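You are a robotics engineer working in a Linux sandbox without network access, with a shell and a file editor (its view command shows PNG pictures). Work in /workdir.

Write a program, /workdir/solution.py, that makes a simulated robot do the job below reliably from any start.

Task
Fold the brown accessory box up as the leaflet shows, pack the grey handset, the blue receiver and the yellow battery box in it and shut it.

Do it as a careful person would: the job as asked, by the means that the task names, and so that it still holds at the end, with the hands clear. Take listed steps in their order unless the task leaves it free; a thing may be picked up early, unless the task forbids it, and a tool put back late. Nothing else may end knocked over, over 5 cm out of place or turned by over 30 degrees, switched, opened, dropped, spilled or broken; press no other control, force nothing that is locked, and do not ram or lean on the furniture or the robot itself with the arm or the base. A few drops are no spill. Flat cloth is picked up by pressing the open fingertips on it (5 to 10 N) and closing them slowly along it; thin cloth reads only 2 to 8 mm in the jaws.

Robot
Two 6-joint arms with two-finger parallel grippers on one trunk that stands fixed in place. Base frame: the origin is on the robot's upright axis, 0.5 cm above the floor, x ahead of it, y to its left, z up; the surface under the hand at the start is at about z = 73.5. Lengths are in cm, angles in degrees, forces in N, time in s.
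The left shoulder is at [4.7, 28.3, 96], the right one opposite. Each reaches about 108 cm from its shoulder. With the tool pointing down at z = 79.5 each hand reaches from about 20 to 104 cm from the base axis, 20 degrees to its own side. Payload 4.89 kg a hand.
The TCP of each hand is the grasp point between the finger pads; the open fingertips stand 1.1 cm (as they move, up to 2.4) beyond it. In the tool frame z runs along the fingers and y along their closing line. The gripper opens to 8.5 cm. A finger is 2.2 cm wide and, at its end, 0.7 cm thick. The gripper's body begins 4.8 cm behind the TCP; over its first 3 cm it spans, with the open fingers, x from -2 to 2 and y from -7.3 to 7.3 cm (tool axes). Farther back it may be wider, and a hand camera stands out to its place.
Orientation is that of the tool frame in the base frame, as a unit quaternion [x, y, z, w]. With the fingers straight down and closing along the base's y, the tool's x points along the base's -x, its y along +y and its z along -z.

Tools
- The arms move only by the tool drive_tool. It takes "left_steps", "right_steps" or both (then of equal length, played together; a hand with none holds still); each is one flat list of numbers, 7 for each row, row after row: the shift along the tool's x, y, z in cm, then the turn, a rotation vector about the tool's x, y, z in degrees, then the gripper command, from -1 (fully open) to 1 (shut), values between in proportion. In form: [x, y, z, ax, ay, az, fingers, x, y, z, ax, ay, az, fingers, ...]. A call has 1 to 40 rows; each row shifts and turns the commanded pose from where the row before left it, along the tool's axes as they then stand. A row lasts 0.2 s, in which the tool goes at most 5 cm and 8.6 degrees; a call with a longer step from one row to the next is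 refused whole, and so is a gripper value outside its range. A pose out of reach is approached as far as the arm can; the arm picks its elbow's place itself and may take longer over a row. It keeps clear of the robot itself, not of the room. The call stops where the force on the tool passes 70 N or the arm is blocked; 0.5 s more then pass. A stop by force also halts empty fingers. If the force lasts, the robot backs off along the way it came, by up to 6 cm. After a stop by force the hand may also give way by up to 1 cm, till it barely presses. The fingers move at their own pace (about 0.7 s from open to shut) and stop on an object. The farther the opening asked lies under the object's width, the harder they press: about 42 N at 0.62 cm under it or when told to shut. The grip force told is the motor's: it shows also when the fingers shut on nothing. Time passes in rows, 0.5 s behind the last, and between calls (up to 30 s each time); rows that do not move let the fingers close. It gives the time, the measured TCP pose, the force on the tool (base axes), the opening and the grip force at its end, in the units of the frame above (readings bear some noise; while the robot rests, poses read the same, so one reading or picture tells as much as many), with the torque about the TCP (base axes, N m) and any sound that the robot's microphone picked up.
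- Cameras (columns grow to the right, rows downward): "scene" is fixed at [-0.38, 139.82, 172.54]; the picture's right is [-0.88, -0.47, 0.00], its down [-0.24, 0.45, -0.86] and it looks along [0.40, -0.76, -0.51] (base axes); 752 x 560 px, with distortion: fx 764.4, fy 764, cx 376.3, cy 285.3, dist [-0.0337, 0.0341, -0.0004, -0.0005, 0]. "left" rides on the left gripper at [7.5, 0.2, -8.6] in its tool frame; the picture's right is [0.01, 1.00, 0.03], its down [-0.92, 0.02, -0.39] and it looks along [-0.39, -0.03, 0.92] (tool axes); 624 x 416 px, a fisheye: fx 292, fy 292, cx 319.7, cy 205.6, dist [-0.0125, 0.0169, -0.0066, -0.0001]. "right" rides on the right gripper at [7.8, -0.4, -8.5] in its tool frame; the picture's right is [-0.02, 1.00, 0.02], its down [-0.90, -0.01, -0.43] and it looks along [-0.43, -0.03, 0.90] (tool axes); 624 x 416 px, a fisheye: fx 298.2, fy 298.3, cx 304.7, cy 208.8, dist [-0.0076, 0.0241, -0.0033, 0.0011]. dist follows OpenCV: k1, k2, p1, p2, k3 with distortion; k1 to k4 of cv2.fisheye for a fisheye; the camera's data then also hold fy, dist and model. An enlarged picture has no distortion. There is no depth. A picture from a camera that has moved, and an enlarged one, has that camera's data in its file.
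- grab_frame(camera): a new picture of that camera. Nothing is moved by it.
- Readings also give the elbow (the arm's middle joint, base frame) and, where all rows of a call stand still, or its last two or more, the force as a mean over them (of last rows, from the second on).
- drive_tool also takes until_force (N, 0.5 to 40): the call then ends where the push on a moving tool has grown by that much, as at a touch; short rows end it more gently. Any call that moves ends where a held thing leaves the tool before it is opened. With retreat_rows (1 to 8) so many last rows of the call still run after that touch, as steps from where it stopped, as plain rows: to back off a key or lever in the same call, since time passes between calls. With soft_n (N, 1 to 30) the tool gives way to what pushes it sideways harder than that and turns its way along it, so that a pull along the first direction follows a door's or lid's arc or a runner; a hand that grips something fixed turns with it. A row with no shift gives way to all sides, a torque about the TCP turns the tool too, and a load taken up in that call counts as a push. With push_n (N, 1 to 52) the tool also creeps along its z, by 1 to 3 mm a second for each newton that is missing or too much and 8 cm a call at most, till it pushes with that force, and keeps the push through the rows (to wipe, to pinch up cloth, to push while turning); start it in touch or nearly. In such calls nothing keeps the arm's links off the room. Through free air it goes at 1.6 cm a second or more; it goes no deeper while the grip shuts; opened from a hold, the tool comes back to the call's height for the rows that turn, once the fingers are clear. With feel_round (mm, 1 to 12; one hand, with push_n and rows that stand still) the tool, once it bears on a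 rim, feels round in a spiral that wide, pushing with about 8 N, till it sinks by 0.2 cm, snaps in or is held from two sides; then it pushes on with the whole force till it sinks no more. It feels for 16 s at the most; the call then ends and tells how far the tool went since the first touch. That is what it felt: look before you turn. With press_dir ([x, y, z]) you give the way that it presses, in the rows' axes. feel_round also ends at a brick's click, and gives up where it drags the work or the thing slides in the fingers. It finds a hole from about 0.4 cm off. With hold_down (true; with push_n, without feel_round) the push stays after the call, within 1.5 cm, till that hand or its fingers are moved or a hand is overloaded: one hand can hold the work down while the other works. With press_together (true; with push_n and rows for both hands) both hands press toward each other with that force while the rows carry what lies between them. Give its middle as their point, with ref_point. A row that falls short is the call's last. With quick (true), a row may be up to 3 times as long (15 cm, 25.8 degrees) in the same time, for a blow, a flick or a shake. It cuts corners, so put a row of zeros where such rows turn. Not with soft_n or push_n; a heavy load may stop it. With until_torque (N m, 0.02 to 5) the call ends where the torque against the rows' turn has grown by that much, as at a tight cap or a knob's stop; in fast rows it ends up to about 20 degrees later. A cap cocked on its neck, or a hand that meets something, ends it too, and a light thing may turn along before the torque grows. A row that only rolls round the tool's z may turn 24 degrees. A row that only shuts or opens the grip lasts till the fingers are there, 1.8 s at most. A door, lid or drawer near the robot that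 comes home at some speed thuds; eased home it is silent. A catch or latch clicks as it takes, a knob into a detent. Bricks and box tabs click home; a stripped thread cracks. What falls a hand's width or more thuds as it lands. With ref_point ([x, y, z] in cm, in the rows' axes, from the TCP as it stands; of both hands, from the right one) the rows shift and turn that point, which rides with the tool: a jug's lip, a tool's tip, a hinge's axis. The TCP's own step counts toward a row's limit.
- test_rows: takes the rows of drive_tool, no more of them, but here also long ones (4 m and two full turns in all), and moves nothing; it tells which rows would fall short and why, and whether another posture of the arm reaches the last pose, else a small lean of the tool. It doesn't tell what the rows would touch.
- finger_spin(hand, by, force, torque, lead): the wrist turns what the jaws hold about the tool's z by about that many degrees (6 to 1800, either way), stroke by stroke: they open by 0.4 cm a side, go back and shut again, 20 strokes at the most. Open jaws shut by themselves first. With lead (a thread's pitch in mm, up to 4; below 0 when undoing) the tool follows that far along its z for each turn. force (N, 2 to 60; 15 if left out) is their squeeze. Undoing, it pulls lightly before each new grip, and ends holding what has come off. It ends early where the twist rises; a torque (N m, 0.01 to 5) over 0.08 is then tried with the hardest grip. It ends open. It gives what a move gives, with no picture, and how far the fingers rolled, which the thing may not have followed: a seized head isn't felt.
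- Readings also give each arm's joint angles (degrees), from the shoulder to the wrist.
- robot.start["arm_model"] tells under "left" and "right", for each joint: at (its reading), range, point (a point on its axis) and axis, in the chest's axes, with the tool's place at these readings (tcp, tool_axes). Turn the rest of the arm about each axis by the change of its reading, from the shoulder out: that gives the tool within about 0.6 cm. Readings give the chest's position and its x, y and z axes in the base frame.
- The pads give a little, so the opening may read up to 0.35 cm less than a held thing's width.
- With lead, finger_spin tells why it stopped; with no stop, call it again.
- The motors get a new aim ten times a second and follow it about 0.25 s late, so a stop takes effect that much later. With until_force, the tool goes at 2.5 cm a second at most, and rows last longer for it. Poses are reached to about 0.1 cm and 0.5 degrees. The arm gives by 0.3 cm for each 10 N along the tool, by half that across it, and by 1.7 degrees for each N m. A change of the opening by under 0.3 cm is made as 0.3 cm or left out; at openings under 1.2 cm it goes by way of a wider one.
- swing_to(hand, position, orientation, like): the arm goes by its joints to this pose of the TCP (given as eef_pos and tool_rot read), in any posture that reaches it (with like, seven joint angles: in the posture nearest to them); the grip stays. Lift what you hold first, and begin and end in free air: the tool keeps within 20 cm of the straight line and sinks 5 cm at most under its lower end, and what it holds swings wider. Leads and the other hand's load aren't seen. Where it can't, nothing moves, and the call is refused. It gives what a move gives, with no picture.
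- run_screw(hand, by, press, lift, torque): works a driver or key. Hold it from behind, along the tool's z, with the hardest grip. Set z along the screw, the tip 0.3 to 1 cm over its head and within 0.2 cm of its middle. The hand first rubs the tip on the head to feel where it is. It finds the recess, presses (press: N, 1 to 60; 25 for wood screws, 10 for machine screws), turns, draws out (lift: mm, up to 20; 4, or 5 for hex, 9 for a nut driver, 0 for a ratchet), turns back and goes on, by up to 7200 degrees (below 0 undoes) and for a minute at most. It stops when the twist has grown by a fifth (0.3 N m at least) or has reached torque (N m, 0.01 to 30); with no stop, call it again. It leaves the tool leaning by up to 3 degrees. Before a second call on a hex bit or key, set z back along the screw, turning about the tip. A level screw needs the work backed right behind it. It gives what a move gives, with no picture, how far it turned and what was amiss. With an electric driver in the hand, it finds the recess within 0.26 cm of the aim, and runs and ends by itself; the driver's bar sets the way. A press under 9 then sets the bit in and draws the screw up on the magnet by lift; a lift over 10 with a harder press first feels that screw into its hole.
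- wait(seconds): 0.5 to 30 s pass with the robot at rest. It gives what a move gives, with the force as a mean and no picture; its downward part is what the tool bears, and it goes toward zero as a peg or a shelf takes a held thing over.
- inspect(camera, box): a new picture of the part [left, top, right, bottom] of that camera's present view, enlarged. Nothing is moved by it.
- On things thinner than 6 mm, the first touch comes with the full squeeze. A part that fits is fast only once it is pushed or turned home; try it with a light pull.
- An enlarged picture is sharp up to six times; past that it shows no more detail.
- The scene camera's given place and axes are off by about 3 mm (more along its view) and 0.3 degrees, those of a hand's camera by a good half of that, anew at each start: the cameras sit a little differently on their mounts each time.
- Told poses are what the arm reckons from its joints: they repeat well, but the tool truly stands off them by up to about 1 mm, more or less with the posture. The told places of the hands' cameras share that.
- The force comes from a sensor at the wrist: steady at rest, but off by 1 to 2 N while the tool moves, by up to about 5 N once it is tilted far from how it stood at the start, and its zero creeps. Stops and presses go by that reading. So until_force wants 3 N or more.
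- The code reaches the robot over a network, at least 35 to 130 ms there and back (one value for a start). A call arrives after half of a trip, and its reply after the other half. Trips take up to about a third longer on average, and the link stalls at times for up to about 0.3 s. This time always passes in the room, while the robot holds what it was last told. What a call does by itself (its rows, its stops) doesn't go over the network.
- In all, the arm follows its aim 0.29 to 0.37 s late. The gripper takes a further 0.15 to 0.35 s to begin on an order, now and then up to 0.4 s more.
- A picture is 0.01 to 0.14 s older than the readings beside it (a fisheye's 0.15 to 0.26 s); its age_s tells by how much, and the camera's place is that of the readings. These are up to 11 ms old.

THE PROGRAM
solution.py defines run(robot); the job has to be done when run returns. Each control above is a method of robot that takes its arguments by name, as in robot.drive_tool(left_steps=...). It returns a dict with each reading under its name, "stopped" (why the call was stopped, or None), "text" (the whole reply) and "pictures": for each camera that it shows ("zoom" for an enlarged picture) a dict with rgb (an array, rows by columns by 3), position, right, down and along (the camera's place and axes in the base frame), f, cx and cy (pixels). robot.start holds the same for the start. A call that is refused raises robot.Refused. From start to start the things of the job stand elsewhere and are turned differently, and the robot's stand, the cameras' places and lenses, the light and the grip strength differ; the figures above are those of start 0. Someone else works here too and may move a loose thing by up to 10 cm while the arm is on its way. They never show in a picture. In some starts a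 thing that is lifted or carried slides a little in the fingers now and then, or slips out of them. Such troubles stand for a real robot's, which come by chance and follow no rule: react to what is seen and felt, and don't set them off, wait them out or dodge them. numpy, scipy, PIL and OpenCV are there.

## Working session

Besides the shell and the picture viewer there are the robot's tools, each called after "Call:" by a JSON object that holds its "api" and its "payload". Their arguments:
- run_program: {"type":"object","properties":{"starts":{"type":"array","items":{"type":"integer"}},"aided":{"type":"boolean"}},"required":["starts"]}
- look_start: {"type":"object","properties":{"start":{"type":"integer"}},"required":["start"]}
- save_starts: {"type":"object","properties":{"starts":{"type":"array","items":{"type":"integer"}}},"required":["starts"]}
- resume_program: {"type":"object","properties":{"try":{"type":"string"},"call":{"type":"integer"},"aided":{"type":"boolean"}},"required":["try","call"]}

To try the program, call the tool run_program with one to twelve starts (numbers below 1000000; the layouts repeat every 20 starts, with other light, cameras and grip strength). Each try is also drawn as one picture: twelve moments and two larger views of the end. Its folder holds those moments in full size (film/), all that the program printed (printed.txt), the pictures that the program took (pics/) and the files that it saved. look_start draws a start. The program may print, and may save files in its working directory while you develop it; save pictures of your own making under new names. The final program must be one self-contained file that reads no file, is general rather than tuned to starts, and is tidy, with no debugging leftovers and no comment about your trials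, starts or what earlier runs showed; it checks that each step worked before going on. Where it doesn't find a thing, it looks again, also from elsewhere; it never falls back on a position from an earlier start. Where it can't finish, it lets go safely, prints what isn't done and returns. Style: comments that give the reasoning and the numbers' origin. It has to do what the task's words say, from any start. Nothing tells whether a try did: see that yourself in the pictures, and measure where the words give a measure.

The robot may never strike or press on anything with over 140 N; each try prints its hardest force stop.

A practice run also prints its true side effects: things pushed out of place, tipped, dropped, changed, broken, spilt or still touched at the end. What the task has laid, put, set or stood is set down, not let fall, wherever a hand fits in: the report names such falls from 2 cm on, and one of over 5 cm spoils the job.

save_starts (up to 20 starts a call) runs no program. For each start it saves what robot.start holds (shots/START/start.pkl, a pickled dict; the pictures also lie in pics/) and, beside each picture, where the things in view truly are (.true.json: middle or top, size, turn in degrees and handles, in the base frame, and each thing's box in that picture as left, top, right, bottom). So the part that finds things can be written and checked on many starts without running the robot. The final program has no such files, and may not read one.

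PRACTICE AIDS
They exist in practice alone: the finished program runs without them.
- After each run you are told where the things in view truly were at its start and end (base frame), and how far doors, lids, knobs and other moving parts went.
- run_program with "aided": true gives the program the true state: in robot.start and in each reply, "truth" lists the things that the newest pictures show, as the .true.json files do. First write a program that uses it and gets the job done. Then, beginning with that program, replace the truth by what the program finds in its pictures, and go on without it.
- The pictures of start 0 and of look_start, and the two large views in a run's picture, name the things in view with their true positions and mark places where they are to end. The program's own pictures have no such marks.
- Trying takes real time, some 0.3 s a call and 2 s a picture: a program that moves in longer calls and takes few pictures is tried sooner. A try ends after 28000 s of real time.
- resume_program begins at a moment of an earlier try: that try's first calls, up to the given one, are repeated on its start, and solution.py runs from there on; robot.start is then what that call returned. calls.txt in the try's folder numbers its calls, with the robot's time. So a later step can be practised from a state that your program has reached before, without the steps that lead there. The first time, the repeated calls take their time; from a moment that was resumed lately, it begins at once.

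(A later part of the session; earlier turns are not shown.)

Call:
{"api": "run_program", "payload": {"starts": [20,22,34,38,21,36], "aided": true}}

```text
start 20: the program ran to its end; ended at 1249 s after 769 calls; force stops 0; side effects: none; picture: runs/041_start20/film.png
truly, at the start (base frame, cm): brown accessory box middle [72.9, -0.5, 74.9], turned -6.0 degrees; grey handset middle [77.3, -34.2, 75.7], turned 154.0 degrees; brown accessory box inside top [72.9, -0.3, 75.1], turned -6.0 degrees; blue receiver middle [63.0, -35.9, 76.0], turned -40.0 degrees; yellow battery box middle [67.3, 46.1, 75.6], turned -159.0 degrees; brown accessory box left back ear middle [63.3, 10.7, 74.9], turned to 0.0 degrees (shut 90.0, open 0.0); brown accessory box left lid wing middle [65.3, 20.6, 74.9], turned to 0.0 degrees (shut 90.0, open 0.0); brown accessory box left side middle [62.2, 0.6, 74.9], turned to 0.0 degrees (shut 90.0, open 0.0); brown accessory box lid middle [75.0, 19.3, 74.9], turned to 0.0 degrees (shut 90.0, open 0.0); brown accessory box back wall middle [74.0, 9.7, 74.9], turned to -0.0 degrees (shut 90.0, open 0.0); brown accessory box left front ear middle [61.2, -9.7, 74.9], turned to -0.0 degrees (shut 90.0, open 0.0); brown accessory box lid flap middle [76.0, 28.5, 74.9], turned to 0.0 degrees (shut 90.0, open 0.0); brown accessory box inner wall middle [71.3, -15.4, 74.9], turned to 0.0 degrees (shut 90.0, open 0.0); brown accessory box wall top middle [71.6, -13.1, 74.9], turned to 0.0 degrees (shut 90.0, open 0.0); brown accessory box front wall middle [71.8, -10.7, 74.9], turned to -0.0 degrees (shut 90.0, open 0.0); brown accessory box right lid wing middle [84.7, 18.5, 74.9], turned to 0.0 degrees (shut 90.0, open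 0.0)
truly, at the end (base frame, cm): brown accessory box middle [62.7, -4.1, 74.9], turned 0.0 degrees; brown accessory box wall top middle [62.7, -11.9, 79.0], turned to 92.9 degrees (shut 90.0, open 0.0); brown accessory box front wall middle [62.7, -12.3, 77.0], turned to 89.3 degrees (shut 90.0, open 0.0); brown accessory box lid flap middle [62.7, -11.1, 78.0], turned to 87.5 degrees (shut 90.0, open 0.0); brown accessory box left lid wing middle [54.4, -3.7, 77.8], turned to 89.5 degrees (shut 90.0, open 0.0); brown accessory box left side middle [54.0, -4.1, 77.0], turned to 89.8 degrees (shut 90.0, open 0.0); brown accessory box lid middle [62.7, -3.3, 79.3], turned to 91.3 degrees (shut 90.0, open 0.0); brown accessory box back wall middle [62.6, 4.2, 77.0], turned to 86.7 degrees (shut 90.0, open 0.0); brown accessory box right side middle [71.3, -4.0, 77.0], turned to 90.3 degrees (shut 90.0, open 0.0)
truly, parts that move: brown accessory box left back ear turns from 90 (shut) to 0 (open) degrees: 0 at the start, -66.7 to 151.3 on the way, 89.3 at the end; brown accessory box left lid wing turns from 90 (shut) to 0 (open) degrees: 0 at the start, 0 to 154.5 on the way, 89.5 at the end; brown accessory box left side turns from 90 (shut) to 0 (open) degrees: 0 at the start, 0 to 157 on the way, 89.8 at the end; brown accessory box lid turns from 90 (shut) to 0 (open) degrees: 0 at the start, -0.8 to 91.3 on the way, 91.3 at the end; brown accessory box back wall turns from 90 (shut) to 0 (open) degrees: -0 at the start, -0.2 to 90.6 on the way, 86.7 at the end; brown accessory box left front ear turns from 90 (shut) to 0 (open) degrees: -0 at the start, -66.7 to 149.4 on the way, 89.5 at the end; brown accessory box lid flap turns from 90 (shut) to 0 (open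) degrees: 0 at the start, 0 to 109.1 on the way, 87.5 at the end; brown accessory box inner wall turns from 90 (shut) to 0 (open) degrees: 0 at the start, 0 to 136.8 on the way, 86.1 at the end
Looking again: the fingers met something on the way round the handset
Looking again: the handset slipped out of the fingers
Looking again: the receiver slipped out of the fingers
Looking again: the battery box slipped out of the fingers
Looking again: the handset slipped out of the fingers
Looking again: the receiver slipped out of the fingers
Looking again: the battery box slipped out of the fingers
The box is folded, packed and shut.

start 22: the program ran to its end; ended at 1305 s after 850 calls; force stops 0; side effects: yellow battery box was let fall 3 cm into its place; picture: runs/041_start22/film.png
truly, at the start (base frame, cm): brown accessory box middle [67.9, -1.8, 73.5], turned -1.0 degrees; grey handset middle [86.2, -33.2, 74.3], turned 24.0 degrees; brown accessory box inside top [67.9, -1.7, 73.6], turned -1.0 degrees; blue receiver middle [60.2, -25.2, 74.6], turned -13.0 degrees; yellow battery box middle [63.7, 38.2, 74.1], turned 167.0 degrees; brown accessory box left lid wing middle [58.6, 18.6, 73.5], turned to 0.0 degrees (shut 90.0, open 0.0); brown accessory box lid middle [68.3, 18.1, 73.5], turned to 0.0 degrees (shut 90.0, open 0.0); brown accessory box left back ear middle [57.4, 8.5, 73.5], turned to 0.0 degrees (shut 90.0, open 0.0); brown accessory box lid flap middle [68.5, 27.3, 73.5], turned to 0.0 degrees (shut 90.0, open 0.0); brown accessory box back wall middle [68.1, 8.4, 73.5], turned to -0.0 degrees (shut 90.0, open 0.0); brown accessory box right lid wing middle [78.1, 18.2, 73.5], turned to 0.0 degrees (shut 90.0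, open 0.0); brown accessory box left side middle [57.2, -1.6, 73.5], turned to 0.0 degrees (shut 90.0, open 0.0); brown accessory box inner wall middle [67.6, -16.8, 73.5], turned to 0.0 degrees (shut 90.0, open 0.0); brown accessory box wall top middle [67.7, -14.4, 73.5], turned to 0.0 degrees (shut 90.0, open 0.0); brown accessory box right back ear middle [78.8, 8.1, 73.5], turned to 0.0 degrees (shut 90.0, open 0.0); brown accessory box front wall middle [67.7, -12.1, 73.5], turned to -0.0 degrees (shut 90.0, open 0.0)
truly, at the end (base frame, cm): brown accessory box middle [67.1, -4.4, 73.5], turned 0.0 degrees; grey handset middle [64.3, -1.7, 74.6], turned 86.0 degrees; brown accessory box inside top [67.1, -4.2, 73.6], turned 0.0 degrees; blue receiver middle [65.3, -7.0, 74.9], turned -89.0 degrees; yellow battery box middle [72.1, -0.3, 74.9], turned -85.0 degrees; brown accessory box lid flap middle [66.9, 24.3, 74.7], turned to 47.4 degrees (shut 90.0, open 0.0); brown accessory box left lid wing middle [58.8, 15.7, 75.0], turned to 91.5 degrees (shut 90.0, open 0.0); brown accessory box left front ear middle [61.1, -12.3, 75.5], turned to 89.5 degrees (shut 90.0, open 0.0); brown accessory box wall top middle [67.2, -12.3, 77.6], turned to 87.4 degrees (shut 90.0, open 0.0); brown accessory box lid middle [67.0, 15.5, 73.5], turned to -0.0 degrees (shut 90.0, open 0.0); brown accessory box front wall middle [67.2, -12.6, 75.5], turned to 89.3 degrees (shut 90.0, open 0.0); brown accessory box inner wall middle [67.2, -11.9, 75.6], turned to 91.6 degrees (shut 90.0, open 0.0); brown accessory box right lid wing middle [75.1, 15.9, 75.0], turned to 91.8 degrees (shut 90.0, open 0.0); brown accessory box right front ear middle [73.3, -12.2, 75.6], turned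 to 89.5 degrees (shut 90.0, open 0.0); brown accessory box left side middle [58.4, -4.5, 75.5], turned to 89.0 degrees (shut 90.0, open 0.0); brown accessory box left back ear middle [60.7, 3.6, 75.5], turned to 85.0 degrees (shut 90.0, open 0.0)
truly, parts that move: brown accessory box left lid wing turns from 90 (shut) to 0 (open) degrees: 0 at the start, 0 to 157 on the way, 91.5 at the end; brown accessory box lid turns from 90 (shut) to 0 (open) degrees: 0 at the start, -0.2 to 0.1 on the way, -0 at the end; brown accessory box left back ear turns from 90 (shut) to 0 (open) degrees: 0 at the start, -70.4 to 148.2 on the way, 85 at the end; brown accessory box lid flap turns from 90 (shut) to 0 (open) degrees: 0 at the start, 0 to 93.4 on the way, 47.4 at the end; brown accessory box back wall turns from 90 (shut) to 0 (open) degrees: -0 at the start, -0.4 to 0.2 on the way, 0 at the end; brown accessory box right lid wing turns from 90 (shut) to 0 (open) degrees: 0 at the start, 0 to 157.7 on the way, 91.8 at the end; brown accessory box left side turns from 90 (shut) to 0 (open) degrees: 0 at the start, 0 to 158.1 on the way, 89 at the end; brown accessory box inner wall turns from 90 (shut) to 0 (open) degrees: 0 at the start, 0 to 132.3 on the way, 91.6 at the end
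Looking again: the handset slipped out of the fingers
Looking again: the receiver slipped out of the fingers
Looking again: the battery box slipped out of the fingers
Looking again: the handset slipped out of the fingers
Looking again: the receiver slipped out of the fingers
Looking again: the battery box slipped out of the fingers
Looking again: the fingers did not get hold of the battery box
Looking again: the fingers did not get hold of the battery box
Looking again: the fingers did not get hold of the battery box
Looking again: the fingers did not get hold of the battery box
Stopped: the battery box could not be moved. Not done: packing the battery box, shutting the box.

start 34: the program ran to its end; ended at 948 s after 599 calls; force stops 0; side effects: none; picture: runs/041_start34/film.png
truly, at the start (base frame, cm): brown accessory box middle [68.6, -1.7, 73.5], turned 134.0 degrees; grey handset middle [58.7, -36.8, 74.3], turned -159.0 degrees; brown accessory box inside top [68.5, -1.8, 73.7], turned 134.0 degrees; blue receiver middle [80.2, -28.6, 74.6], turned -84.0 degrees; yellow battery box middle [62.5, 19.6, 74.2], turned 108.0 degrees; brown accessory box right side middle [61.2, 6.1, 73.5], turned to 0.0 degrees (shut 90.0, open 0.0); brown accessory box right back ear middle [53.9, -0.9, 73.5], turned to 0.0 degrees (shut 90.0, open 0.0); brown accessory box right front ear middle [68.7, 13.3, 73.5], turned to -0.0 degrees (shut 90.0, open 0.0); brown accessory box back wall middle [61.2, -8.7, 73.5], turned to -0.0 degrees (shut 90.0, open 0.0); brown accessory box right lid wing middle [47.3, -8.6, 73.5], turned to 0.0 degrees (shut 90.0, open 0.0); brown accessory box left lid wing middle [60.8, -22.7, 73.5], turned to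 0.0 degrees (shut 90.0, open 0.0); brown accessory box front wall middle [76.0, 5.4, 73.5], turned to -0.0 degrees (shut 90.0, open 0.0); brown accessory box wall top middle [77.7, 7.1, 73.5], turned to 0.0 degrees (shut 90.0, open 0.0); brown accessory box inner wall middle [79.4, 8.7, 73.5], turned to 0.0 degrees (shut 90.0, open 0.0); brown accessory box lid flap middle [47.5, -21.8, 73.5], turned to 0.0 degrees (shut 90.0, open 0.0); brown accessory box lid middle [54.2, -15.4, 73.5], turned to 0.0 degrees (shut 90.0, open 0.0)
truly, at the end (base frame, cm): brown accessory box middle [60.9, 9.1, 73.5], turned 180.0 degrees; grey handset middle [60.1, 5.5, 74.6], turned -76.0 degrees; brown accessory box inside top [60.9, 9.0, 73.7], turned 180.0 degrees; blue receiver middle [60.4, 11.4, 74.9], turned -89.0 degrees; yellow battery box middle [54.0, 9.5, 74.5], turned -174.0 degrees; brown accessory box wall top middle [60.9, 17.0, 77.7], turned to 87.9 degrees (shut 90.0, open 0.0); brown accessory box lid flap middle [60.9, -19.5, 74.8], turned to 48.8 degrees (shut 90.0, open 0.0); brown accessory box front wall middle [60.9, 17.3, 75.6], turned to 89.3 degrees (shut 90.0, open 0.0); brown accessory box inner wall middle [60.9, 16.6, 75.7], turned to 91.1 degrees (shut 90.0, open 0.0); brown accessory box left front ear middle [67.0, 17.0, 75.6], turned to 89.5 degrees (shut 90.0, open 0.0); brown accessory box right lid wing middle [52.7, -11.1, 75.1], turned to 91.3 degrees (shut 90.0, open 0.0); brown accessory box right side middle [52.2, 9.1, 75.6], turned to 88.9 degrees (shut 90.0, open 0.0); brown accessory box lid middle [60.9, -10.8, 73.5], turned to -0.0 degrees (shut 90.0, open 0.0); brown accessory box left lid wing middle [69.0, -11.1, 75.1], turned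 to 92.2 degrees (shut 90.0, open 0.0); brown accessory box left side middle [69.6, 9.1, 75.6], turned to 89.0 degrees (shut 90.0, open 0.0); brown accessory box right back ear middle [54.5, 1.0, 75.6], turned to 81.9 degrees (shut 90.0, open 0.0)
truly, parts that move: brown accessory box right side turns from 90 (shut) to 0 (open) degrees: 0 at the start, 0 to 155.6 on the way, 88.9 at the end; brown accessory box right back ear turns from 90 (shut) to 0 (open) degrees: 0 at the start, -62 to 149.5 on the way, 81.9 at the end; brown accessory box right front ear turns from 90 (shut) to 0 (open) degrees: -0 at the start, -62.1 to 149.3 on the way, 89.5 at the end; brown accessory box back wall turns from 90 (shut) to 0 (open) degrees: -0 at the start, -0.2 to 0.1 on the way, 0 at the end; brown accessory box right lid wing turns from 90 (shut) to 0 (open) degrees: 0 at the start, 0 to 156.5 on the way, 91.3 at the end; brown accessory box left lid wing turns from 90 (shut) to 0 (open) degrees: 0 at the start, 0 to 158.2 on the way, 92.2 at the end; brown accessory box front wall turns from 90 (shut) to 0 (open) degrees: -0 at the start, -0.1 to 90.7 on the way, 89.3 at the end; brown accessory box wall top turns from 90 (shut) to 0 (open) degrees: 0 at the start, 0 to 89.9 on the way, 87.9 at the end
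Looking again: the handset slipped out of the fingers
Looking again: the receiver slipped out of the fingers
Looking again: the battery box slipped out of the fingers
Looking again: nothing bore the fingers where they pressed
Looking again: the fingers met something on the way round the battery box
Looking again: the fingers did not get hold of the battery box
Looking again: the fingers met something on the way round the battery box
Looking again: the fingers met something on the way round the battery box
Looking again: the fingers met something on the way round the battery box
Looking again: the fingers met something on the way round the battery box
Stopped: the battery box could not be moved. Not done: packing the battery box, unpack handset, unpack receiver, unpack battery box, packing the handset, packing the receiver, packing the battery box, shutting the box.

start 38: the program ran to its end; ended at 1163 s after 695 calls; force stops 0; side effects: none; picture: runs/041_start38/film.png
truly, at the start (base frame, cm): brown accessory box middle [66.8, -7.1, 74.1], turned 158.0 degrees; grey handset middle [85.9, -49.4, 74.9], turned 169.0 degrees; brown accessory box inside top [66.8, -7.3, 74.3], turned 158.0 degrees; blue receiver middle [59.6, -44.1, 75.2], turned 10.0 degrees; yellow battery box middle [71.6, 21.7, 74.8], turned -23.0 degrees; brown accessory box lid flap middle [56.0, -34.2, 74.1], turned to 0.0 degrees (shut 90.0, open 0.0); brown accessory box right front ear middle [60.8, 6.5, 74.1], turned to -0.0 degrees (shut 90.0, open 0.0); brown accessory box lid middle [59.5, -25.7, 74.1], turned to 0.0 degrees (shut 90.0, open 0.0); brown accessory box right side middle [56.9, -3.2, 74.1], turned to 0.0 degrees (shut 90.0, open 0.0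); brown accessory box right lid wing middle [50.3, -22.3, 74.1], turned to 0.0 degrees (shut 90.0, open 0.0); brown accessory box left lid wing middle [68.4, -29.5, 74.1], turned to 0.0 degrees (shut 90.0, open 0.0); brown accessory box front wall middle [70.6, 2.4, 74.1], turned to -0.0 degrees (shut 90.0, open 0.0); brown accessory box wall top middle [71.5, 4.6, 74.1], turned to 0.0 degrees (shut 90.0, open 0.0); brown accessory box inner wall middle [72.4, 6.8, 74.1], turned to 0.0 degrees (shut 90.0, open 0.0); brown accessory box right back ear middle [53.2, -12.6, 74.1], turned to 0.0 degrees (shut 90.0, open 0.0); brown accessory box back wall middle [63.1, -16.6, 74.1], turned to -0.0 degrees (shut 90.0, open 0.0)
truly, at the end (base frame, cm): brown accessory box middle [63.3, -4.4, 74.1], turned 0.0 degrees; grey handset middle [81.4, -38.8, 74.9], turned 90.0 degrees; brown accessory box inside top [63.3, -4.2, 74.3], turned 0.0 degrees; blue receiver middle [69.5, -38.1, 75.2], turned 90.0 degrees; yellow battery box middle [58.3, -36.4, 74.8], turned 0.0 degrees; brown accessory box lid flap middle [63.3, 24.3, 75.4], turned to 48.6 degrees (shut 90.0, open 0.0); brown accessory box left lid wing middle [55.2, 15.8, 75.7], turned to 92.6 degrees (shut 90.0, open 0.0); brown accessory box wall top middle [63.3, -12.2, 78.3], turned to 89.1 degrees (shut 90.0, open 0.0); brown accessory box left front ear middle [57.2, -12.2, 76.2], turned to 89.5 degrees (shut 90.0, open 0.0); brown accessory box lid middle [63.3, 15.6, 74.2], turned to -0.0 degrees (shut 90.0, open 0.0); brown accessory box front wall middle [63.3, -12.6, 76.2], turned to 89.3 degrees (shut 90.0, open 0.0); brown accessory box inner wall middle [63.3, -11.8, 76.2], turned to 89.9 degrees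 (shut 90.0, open 0.0); brown accessory box right lid wing middle [71.5, 15.8, 75.7], turned to 90.7 degrees (shut 90.0, open 0.0); brown accessory box right front ear middle [69.5, -12.2, 76.2], turned to 89.5 degrees (shut 90.0, open 0.0); brown accessory box left side middle [54.7, -4.4, 76.2], turned to 89.1 degrees (shut 90.0, open 0.0); brown accessory box left back ear middle [57.0, 3.7, 76.2], turned to 83.6 degrees (shut 90.0, open 0.0)
truly, parts that move: brown accessory box lid flap turns from 90 (shut) to 0 (open) degrees: 0 at the start, 0 to 94.9 on the way, 48.6 at the end; brown accessory box right front ear turns from 90 (shut) to 0 (open) degrees: -0 at the start, -50.8 to 152 on the way, 89.5 at the end; brown accessory box lid turns from 90 (shut) to 0 (open) degrees: 0 at the start, -0.1 to 0.1 on the way, -0 at the end; brown accessory box right side turns from 90 (shut) to 0 (open) degrees: 0 at the start, 0 to 152.5 on the way, 89.2 at the end; brown accessory box right lid wing turns from 90 (shut) to 0 (open) degrees: 0 at the start, 0 to 155.7 on the way, 90.7 at the end; brown accessory box left lid wing turns from 90 (shut) to 0 (open) degrees: 0 at the start, 0 to 158.4 on the way, 92.6 at the end; brown accessory box front wall turns from 90 (shut) to 0 (open) degrees: -0 at the start, -0.1 to 90.6 on the way, 89.3 at the end; brown accessory box wall top turns from 90 (shut) to 0 (open) degrees: 0 at the start, 0 to 91.2 on the way, 89.1 at the end
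Looking again: the battery box is no longer where it was
Looking again: the handset slipped out of the fingers
Looking again: the handset does not lie where it was put
Looking again: the receiver slipped out of the fingers
Looking again: the receiver slipped out of the fingers
Looking again: the receiver slipped out of the fingers
Looking again: the battery box slipped out of the fingers
Looking again: the battery box slipped out of the fingers
Stopped: a move was cut short: a pose is out of reach. Not done: unpack battery box, packing the handset, packing the receiver, packing the battery box, shutting the box.

start 21: the program ran to its end; ended at 1189 s after 772 calls; force stops 0; side effects: none; picture: runs/041_start21/film.png
truly, at the start (base frame, cm): brown accessory box middle [65.7, -0.3, 74.8], turned -138.0 degrees; grey handset middle [83.3, -35.0, 75.6], turned -15.0 degrees; brown accessory box inside top [65.8, -0.4, 74.9], turned -138.0 degrees; blue receiver middle [58.9, -35.5, 75.9], turned -57.0 degrees; yellow battery box middle [93.1, 17.4, 75.4], turned -13.0 degrees; brown accessory box inner wall middle [55.6, 10.8, 74.8], turned to 0.0 degrees (shut 90.0, open 0.0); brown accessory box wall top middle [57.2, 9.1, 74.8], turned to 0.0 degrees (shut 90.0, open 0.0); brown accessory box front wall middle [58.8, 7.3, 74.8], turned to -0.0 degrees (shut 90.0, open 0.0); brown accessory box left front ear middle [66.7, 14.6, 74.8], turned to -0.0 degrees (shut 90.0, open 0.0); brown accessory box right front ear middle [50.8, 0.3, 74.8], turned to -0.0 degrees (shut 90.0, open 0.0); brown accessory box left side middle [73.6, 6.9, 74.8], turned to 0.0 degrees (shut 90.0, open 0.0); brown accessory box right lid wing middle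 [71.9, -21.8, 74.8], turned to 0.0 degrees (shut 90.0, open 0.0); brown accessory box right side middle [57.7, -7.5, 74.8], turned to 0.0 degrees (shut 90.0, open 0.0); brown accessory box right back ear middle [64.5, -15.0, 74.8], turned to 0.0 degrees (shut 90.0, open 0.0); brown accessory box lid middle [79.0, -15.1, 74.8], turned to 0.0 degrees (shut 90.0, open 0.0); brown accessory box back wall middle [72.5, -7.9, 74.8], turned to -0.0 degrees (shut 90.0, open 0.0)
truly, at the end (base frame, cm): brown accessory box middle [66.4, -4.2, 74.8], turned 0.0 degrees; grey handset middle [65.0, -0.5, 75.9], turned -90.0 degrees; brown accessory box inside top [66.4, -4.1, 74.9], turned 0.0 degrees; blue receiver middle [64.4, -6.8, 76.2], turned -89.0 degrees; yellow battery box middle [72.2, -5.4, 76.2], turned -87.0 degrees; brown accessory box lid flap middle [66.1, 24.4, 76.0], turned to 47.1 degrees (shut 90.0, open 0.0); brown accessory box left lid wing middle [58.1, 15.9, 76.4], turned to 93.1 degrees (shut 90.0, open 0.0); brown accessory box left front ear middle [60.3, -12.1, 76.9], turned to 89.5 degrees (shut 90.0, open 0.0); brown accessory box lid middle [66.2, 15.7, 74.8], turned to -0.0 degrees (shut 90.0, open 0.0); brown accessory box wall top middle [66.4, -12.1, 78.9], turned to 90.1 degrees (shut 90.0, open 0.0); brown accessory box front wall middle [66.4, -12.4, 76.9], turned to 89.3 degrees (shut 90.0, open 0.0); brown accessory box inner wall middle [66.4, -11.7, 76.9], turned to 88.9 degrees (shut 90.0, open 0.0); brown accessory box right lid wing middle [74.4, 16.0, 76.4], turned to 91.6 degrees (shut 90.0, open 0.0); brown accessory box left side middle [57.7, -4.3, 76.9], turned to 89.3 degrees (shut 90.0, open 0.0); brown accessory box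 left back ear middle [60.0, 3.7, 76.9], turned to 86.2 degrees (shut 90.0, open 0.0); brown accessory box back wall middle [66.3, 6.0, 74.8], turned to 0.0 degrees (shut 90.0, open 0.0)
truly, parts that move: brown accessory box inner wall turns from 90 (shut) to 0 (open) degrees: 0 at the start, 0 to 132.7 on the way, 88.9 at the end; brown accessory box wall top turns from 90 (shut) to 0 (open) degrees: 0 at the start, 0 to 92.2 on the way, 90.1 at the end; brown accessory box front wall turns from 90 (shut) to 0 (open) degrees: -0 at the start, -0.1 to 90.7 on the way, 89.3 at the end; brown accessory box left front ear turns from 90 (shut) to 0 (open) degrees: -0 at the start, -68.4 to 150.6 on the way, 89.5 at the end; brown accessory box right front ear turns from 90 (shut) to 0 (open) degrees: -0 at the start, -68.7 to 149.1 on the way, 89.5 at the end; brown accessory box left side turns from 90 (shut) to 0 (open) degrees: 0 at the start, 0 to 157.5 on the way, 89.3 at the end; brown accessory box right lid wing turns from 90 (shut) to 0 (open) degrees: 0 at the start, 0 to 157.4 on the way, 91.6 at the end; brown accessory box right side turns from 90 (shut) to 0 (open) degrees: 0 at the start, 0 to 157.6 on the way, 89.3 at the end
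Looking again: the handset slipped out of the fingers
Looking again: the receiver slipped out of the fingers
Looking again: the battery box slipped out of the fingers
Looking again: the battery box's place was not free
Looking again: the battery box's place was not free
Looking again: the battery box's place was not free
Looking again: the battery box's place was not free
Looking again: the battery box's place was not free
Looking again: the battery box's place was not free
Looking again: the battery box's place was not free
Looking again: the battery box's place was not free
Looking again: the battery box's place was not free
Looking again: the battery box's place was not free
Stopped: the battery box could not be moved. Not done: packing the battery box, unpack handset, unpack receiver, unpack battery box, packing the handset, packing the receiver, packing the battery box, shutting the box.

start 36: the program ran to its end; ended at 1126 s after 708 calls; force stops 0; side effects: rk battery was dropped, not set down; picture: runs/041_start36/film.png
truly, at the start (base frame, cm): brown accessory box middle [66.9, 4.5, 73.6], turned 5.0 degrees; grey handset middle [59.3, -33.3, 74.4], turned 22.0 degrees; brown accessory box inside top [66.9, 4.7, 73.8], turned 5.0 degrees; blue receiver middle [89.7, -11.3, 74.7], turned 12.0 degrees; yellow battery box middle [68.8, 53.7, 74.3], turned -19.0 degrees; brown accessory box left front ear middle [57.1, -6.7, 73.6], turned to -0.0 degrees (shut 90.0, open 0.0); brown accessory box inner wall middle [68.1, -10.4, 73.6], turned to 0.0 degrees (shut 90.0, open 0.0); brown accessory box left lid wing middle [55.5, 23.8, 73.6], turned to 0.0 degrees (shut 90.0, open 0.0); brown accessory box wall top middle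 [67.9, -8.0, 73.6], turned to 0.0 degrees (shut 90.0, open 0.0); brown accessory box lid middle [65.2, 24.4, 73.6], turned to 0.0 degrees (shut 90.0, open 0.0); brown accessory box front wall middle [67.7, -5.7, 73.6], turned to -0.0 degrees (shut 90.0, open 0.0); brown accessory box left back ear middle [55.4, 13.8, 73.6], turned to 0.0 degrees (shut 90.0, open 0.0); brown accessory box lid flap middle [64.4, 33.6, 73.6], turned to 0.0 degrees (shut 90.0, open 0.0); brown accessory box back wall middle [66.0, 14.7, 73.6], turned to -0.0 degrees (shut 90.0, open 0.0); brown accessory box right lid wing middle [74.9, 25.5, 73.6], turned to 0.0 degrees (shut 90.0, open 0.0); brown accessory box left side middle [56.2, 3.6, 73.6], turned to 0.0 degrees (shut 90.0, open 0.0)
truly, at the end (base frame, cm): brown accessory box middle [63.3, -1.6, 73.6], turned 4.0 degrees; grey handset middle [60.7, 5.2, 74.7], turned 122.0 degrees; brown accessory box inside top [63.3, -1.5, 73.8], turned 4.0 degrees; blue receiver middle [60.8, -2.0, 75.0], turned -58.0 degrees; yellow battery box middle [66.6, 3.1, 75.1], turned -81.0 degrees; brown accessory box lid flap middle [61.4, 26.9, 74.9], turned to 49.0 degrees (shut 90.0, open 0.0); brown accessory box left lid wing middle [53.8, 18.0, 75.2], turned to 90.6 degrees (shut 90.0, open 0.0); brown accessory box lid middle [62.0, 18.2, 73.7], turned to -0.0 degrees (shut 90.0, open 0.0); brown accessory box right lid wing middle [70.1, 19.0, 75.2], turned to 91.5 degrees (shut 90.0, open 0.0); brown accessory box wall top middle [63.8, -9.5, 77.7], turned to 91.4 degrees (shut 90.0, open 0.0); brown accessory box front wall middle [63.8, -9.8, 75.7], turned to 89.3 degrees (shut 90.0, open 0.0); brown accessory box inner wall middle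 [63.7, -9.1, 75.7], turned to 87.6 degrees (shut 90.0, open 0.0); brown accessory box back wall middle [62.6, 8.6, 73.7], turned to 0.0 degrees (shut 90.0, open 0.0); brown accessory box left back ear middle [56.4, 6.1, 75.7], turned to 81.7 degrees (shut 90.0, open 0.0); brown accessory box right back ear middle [69.1, 7.0, 75.7], turned to 78.0 degrees (shut 90.0, open 0.0); brown accessory box left side middle [54.6, -2.2, 75.7], turned to 89.5 degrees (shut 90.0, open 0.0)
truly, parts that move: brown accessory box left front ear turns from 90 (shut) to 0 (open) degrees: -0 at the start, -53 to 148.7 on the way, 89.5 at the end; brown accessory box inner wall turns from 90 (shut) to 0 (open) degrees: 0 at the start, 0 to 127.5 on the way, 87.6 at the end; brown accessory box left lid wing turns from 90 (shut) to 0 (open) degrees: 0 at the start, 0 to 155.6 on the way, 90.6 at the end; brown accessory box wall top turns from 90 (shut) to 0 (open) degrees: 0 at the start, -0.1 to 93.4 on the way, 91.4 at the end; brown accessory box lid turns from 90 (shut) to 0 (open) degrees: 0 at the start, -0.2 to 0.1 on the way, -0 at the end; brown accessory box front wall turns from 90 (shut) to 0 (open) degrees: -0 at the start, -0.1 to 90.7 on the way, 89.3 at the end; brown accessory box left back ear turns from 90 (shut) to 0 (open) degrees: 0 at the start, -53 to 150.6 on the way, 81.7 at the end; brown accessory box lid flap turns from 90 (shut) to 0 (open) degrees: 0 at the start, 0 to 95.9 on the way, 49 at the end
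Looking again: the handset slipped out of the fingers
Looking again: the receiver slipped out of the fingers
Looking again: the fingers met something on the way round the receiver
Looking again: the battery box slipped out of the fingers
Stopped: the battery box could not be moved. Not done: packing the battery box, unpack handset, unpack receiver, unpack battery box, packing the handset, packing the receiver, packing the battery box, shutting the box.
```

```bash
cd /workdir && ls && ls dev && wc -l dev/core*.py && cat dev/mk.sh
```

```text
__pycache__
dev
pics
runs
shots
solution.py
start0
aid.py
col.py
core1.py
core2.py
core2_v6.txt
core2_v7.txt
core3.py
core3_v1.txt
core3_v2.txt
core3_v3.txt
core3_v4.txt
core3_v5.txt
core3_v6.txt
core3_v7.txt
e1.py
e2.py
ed.py
fitc.py
fw.py
geo.py
grips.py
last.sh
lay.py
lib0.py
m1.py
m2.py
m3.py
m4.py
m5.py
m6.py
m7.py
mk.sh
mont.py
off.py
pl.py
rect.py
rng.sh
sum.sh
t1.py
t10.py
t11.py
t12.py
t13.py
t14.py
t15.py
t2.py
t3.py
t4.py
t5.py
t6.py
t7.py
t8.py
t9.py
tb.py
tk.py
top.py
  247 dev/core1.py
  355 dev/core2.py
  826 dev/core3.py
 1428 total
cd /workdir; cat dev/core?.py dev/aid.py $1 > solution.py; python3 -m py_compile solution.py; date
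```

```bash
cd /workdir && cat dev/core1.py
```

```text
import re
from itertools import chain, cycle, product
from operator import itemgetter

import cv2
import numpy as np
from numpy.linalg import norm
from scipy import ndimage
from scipy.spatial.transform import Rotation

X, Y, Z = np.eye(3)
HANDS = {"left": 1, "right": -1}
# Where each arm's first two joint axes cross.
SHOULDER = {hand: 6 * X + 42 * side * Y + 96 * Z for hand, side in HANDS.items()}

# ---------------------------------------------------------------------------------------------
# The blank, in its own frame: origin on the table under the middle of the floor, y toward the
# lid, x across. All figures are the die-cut's measures in cm; hinges lie in the card's mid-plane.
CARD = 0.3
SIDE_X, END_Y, EAR_Y, WALL = 8.65, 8.15, 7.83, 4.1
TOP, INNER = 0.68, 3.88
WING_X, LID, WING, FLAP = 8.2, 15.3, 3.3, 3.3
LID_Y = END_Y + WALL
FLAP_Y = LID_Y + LID
MIDDLE = 7 * Y
# Width, length and height of what is to be packed, in the order asked.
ITEMS = {"handset": (4.0, 11.0, 1.9), "receiver": (4.2, 9.5, 2.5), "battery box": (2.6, 5.2, 1.6)}


class Trouble(Exception):
    """A step did not work out."""


def vec(*parts):
    return np.array(parts, float)


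def unit(v):
    return np.asarray(v, float) / norm(v)


def sind(deg):
    return np.sin(np.radians(deg))


def cosd(deg):
    return np.cos(np.radians(deg))


def rot(axis, deg):
    return Rotation.from_rotvec(unit(axis) * np.radians(deg)).as_matrix()


def spin(R, S):
    """The turn from axes R to axes S, as a rotation vector in degrees along R's axes."""
    return Rotation.from_matrix(R.T @ S).as_rotvec(degrees=True)


def wrap(deg, period=360):
    return (deg + period / 2) % period - period / 2


def tool_axes(along, camera_side):
    """Tool orientation with the fingers pointing along, and the camera (tool +x) to that side."""
    z = unit(along)
    x = unit(camera_side - z * (camera_side @ z))
    return np.column_stack([x, np.cross(z, x), z])


def tip_length(width):
    """How far the fingertips stand beyond the TCP: they swing on 5.7 cm links, upright at 1 cm."""
    return 2.32 - 5.7 * (1 - np.sqrt(1 - ((width / 2 - 0.52) / 5.7) ** 2)) + 0.0014 * width ** 2


class Pose:
    """Where a hand is to be: TCP, tool axes and opening."""

    def __init__(self, p, R, width):
        self.p, self.R, self.width = np.asarray(p, float), R, width

    def __add__(self, shift):
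        return Pose(self.p + shift, self.R, self.width)

    def opened(self, width):
        return Pose(self.p, self.R, width)

    @property
    def tips(self):
        return self.p + self.R[:, 2] * tip_length(self.width)


class Frame:
    """The blank's frame on the table. Its x always points away from the robot, so with the lid
    to the right it is a mirror image: blank and robot are symmetric, and one plan serves both."""

    def __init__(self, x, y, z, yaw, mirror=1):
        self.origin, self.yaw, self.mirror = vec(x, y, z), yaw, mirror
        self.axes = rot(Z, yaw) * vec(mirror, 1, 1)

    def world(self, p):
        return self.origin + np.asarray(p, float) @ self.axes.T

    def local(self, p):
        return (np.asarray(p, float) - self.origin) @ self.axes

    def toward(self, other, part):
        """The frame part of the way to the other one, turning about the blank's middle."""
        yaw = self.yaw + wrap(other.yaw - self.yaw) * part
        middle = self.world(MIDDLE) * (1 - part) + other.world(MIDDLE) * part
        return Frame(*(middle - rot(Z, yaw) @ MIDDLE), yaw, self.mirror)

    def pose(self, p, along, camera_side, width, finger=None):
        """The pose that puts the point between the fingertips at p; with finger (a direction),
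        the inner edge of the fingertip on that side instead."""
        R = tool_axes(self.axes @ along, self.axes @ camera_side)
        side = 0 if finger is None else np.sign(R[:, 1] @ self.axes @ finger)
        return Pose(self.world(p) - R @ vec(0, side * width / 2, tip_length(width)), R, width)


def blank_frame(x, y, z, yaw):
    return Frame(x, y, z, yaw, 1 if cosd(yaw) > 0 else -1)


def overreach(hand, pose):
    """By how much the pose is too far off. The wrist, 24 cm behind the TCP, gets 92 cm from the
    shoulder; 3 cm short of that the arm is no longer stretched out."""
    return max(norm(pose.p - 24 * pose.R[:, 2] - SHOULDER[hand]) - 89, 0)


def homeward(hand, p):
    return unit((SHOULDER[hand] - p) * vec(1, 1, 0))


def leaned_home(hand, pose, deg):
    """Shut, upright fingers tipped toward their shoulder over their edge, 1 cm from their middle."""
    R = rot(np.cross(Z, homeward(hand, pose.p)), deg) @ pose.R
    return Pose(pose.tips + Z * sind(deg) - R[:, 2] * tip_length(0), R, 0)


def leaning(toward, deg):
    """Direction of the fingers when the hand leans that way from upright."""
    return -Z * cosd(deg) - np.asarray(toward, float) * sind(deg)


class Arms:
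    """Drives the hands through absolute poses and keeps the newest readings."""

    def __init__(self, robot):
        self.robot, self.now, self.clicks = robot, robot.start, 0
        self.aim = {hand: self.at(hand) for hand in HANDS}
        self.zero = {hand: np.zeros(3) for hand in HANDS}

    def note(self, reply):
        self.now = reply
        self.clicks += str(reply.get("heard")).count("click")

    def at(self, hand):
        R = Rotation.from_quat(self.now[hand + "_tool_rot"]).as_matrix()
        return Pose(self.now[hand + "_eef_pos"], R, min(self.now[hand + "_gripper_width"], 8.5))

    def force(self, hand):
        return np.array(self.now[hand + "_force"]) - self.zero[hand]

    def tare(self, hand):
        """In free air: zero the force, whose offset changes with tilt, and count from where the
        hand truly is, which takes out the arm's 0.1 cm of lag."""
        self.zero[hand] = np.array(self.now[hand + "_force"])
        self.aim[hand] = self.at(hand).opened(self.aim[hand].width)

    def give(self, hand, push):
        """How far beyond a contact to aim for that push (N, base axes). The arm is a spring of
        about 31 N/cm away from its shoulder and 21 N/cm else; the elbow couples reach and height."""
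        reach = self.aim[hand].p - SHOULDER[hand]
        turn = rot(Z, np.degrees(np.arctan2(reach[1], reach[0])))
        spring = turn @ np.array([[31, 0, -7], [0, 21, 0], [-7, 0, 21]]) @ turn.T
        return np.linalg.solve(spring, push)

    def led(self, hand, pose):
        """Where to aim so that the hand gets to the pose under the load that it bears now."""
        aim, at = self.aim[hand], self.at(hand)
        if norm(self.force(hand)) > 30:
            raise Trouble("something holds the hand back")
        return Pose(pose.p + aim.p - at.p, aim.R @ at.R.T @ pose.R, pose.width)

    def spaced(self, ways, step, turn):
        """The ways with poses put in, one for each row. The hands pass their n-th poses together."""
        dense = {hand: [self.aim[hand]] for hand in ways}
        for i in range(max(map(len, ways.values()))):
            legs = {hand: (dense[hand][-1], way[min(i, len(way) - 1)]) for hand, way in ways.items()}
            count = max(max(norm(b.p - a.p) / step, norm(spin(a.R, b.R)) / turn, 1) for a, b in legs.values())
            for part in np.linspace(0, 1, int(np.ceil(count - 1e-6)) + 1)[1:]:
                for hand, (a, b) in legs.items():
                    R = a.R @ Rotation.from_rotvec(spin(a.R, b.R) * part, degrees=True).as_matrix()
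                    dense[hand].append(Pose(a.p + (b.p - a.p) * part, R, b.width))
        return {hand: way[1:] for hand, way in dense.items()}

    def rows(self, hand, way):
        return [float(number) for a, b in zip([self.aim[hand]] + way, way)
                for number in (*((b.p - a.p) @ a.R), *spin(a.R, b.R), np.clip(1 - b.width / 4.25, -1, 1))]

    def move(self, ways, step=4.5, turn=8.4, check_load=lambda: None, **options):
        """Play the ways ({hand: poses}). Returns whether a touch asked for ended them early."""
        while all(ways.values()):
            ways = self.spaced(ways, step, turn)
            steps = {hand + "_steps": self.rows(hand, way[:40]) for hand, way in ways.items()}
            self.note(self.robot.drive_tool(**steps, **options))
            why = self.now["stopped"] or ("a pose is out of reach" if "short" in self.now["text"] else "")
            if not why:
                self.aim.update({hand: way[:40][-1] for hand, way in ways.items()})
                ways = {hand: way[40:] for hand, way in ways.items()}
                continue
            # After a stop the robot holds both hands where they are, not where they were sent.
            done = max(int(re.search(r"row (\d+)|$", why).group(1) or 0) - 2, 0)
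            ways = {hand: ways[hand][done:] if hand in ways else [self.aim[hand]] for hand in HANDS}
            self.aim = {hand: self.at(hand).opened(ways[hand][0].width) for hand in HANDS}
            if "until_force" in options and "as was asked" in why:
                return True
            if "left the tool" not in why:
                raise Trouble("a move was cut short: " + why)
            # Card that stops pressing on a finger also counts as a lost load; then the move goes on.
            check_load()
        return False

    def go(self, hand, *poses, **options):
        return self.move({hand: poses}, **options)

    def wait(self, seconds):
        self.note(self.robot.wait(seconds=seconds))

    def await_fingers(self, hands):
        """The fingers lag the arm by up to 1.5 s."""
        for _ in range(4):
            if all(abs(self.at(hand).width - self.aim[hand].width) < 0.35 for hand in hands):
                return
            self.wait(0.5)

    def press(self, touches, force):
        """From just above, bear down with that force on what the hands touch at these poses."""
        for hand in touches:
            self.tare(hand)
        self.move({hand: [pose, pose + self.give(hand, -force * Z)] for hand, pose in touches.items()}, step=0.6)
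        for _ in range(6):
            missing = {hand: force - self.force(hand)[2] for hand in touches}
            if max(map(abs, missing.values())) < 1.2 + 0.15 * force:
                return
            self.move({hand: [self.aim[hand] + self.give(hand, -min(missing[hand], 8) * Z)] for hand in touches})
        raise Trouble("nothing bore the fingers where they pressed")
```

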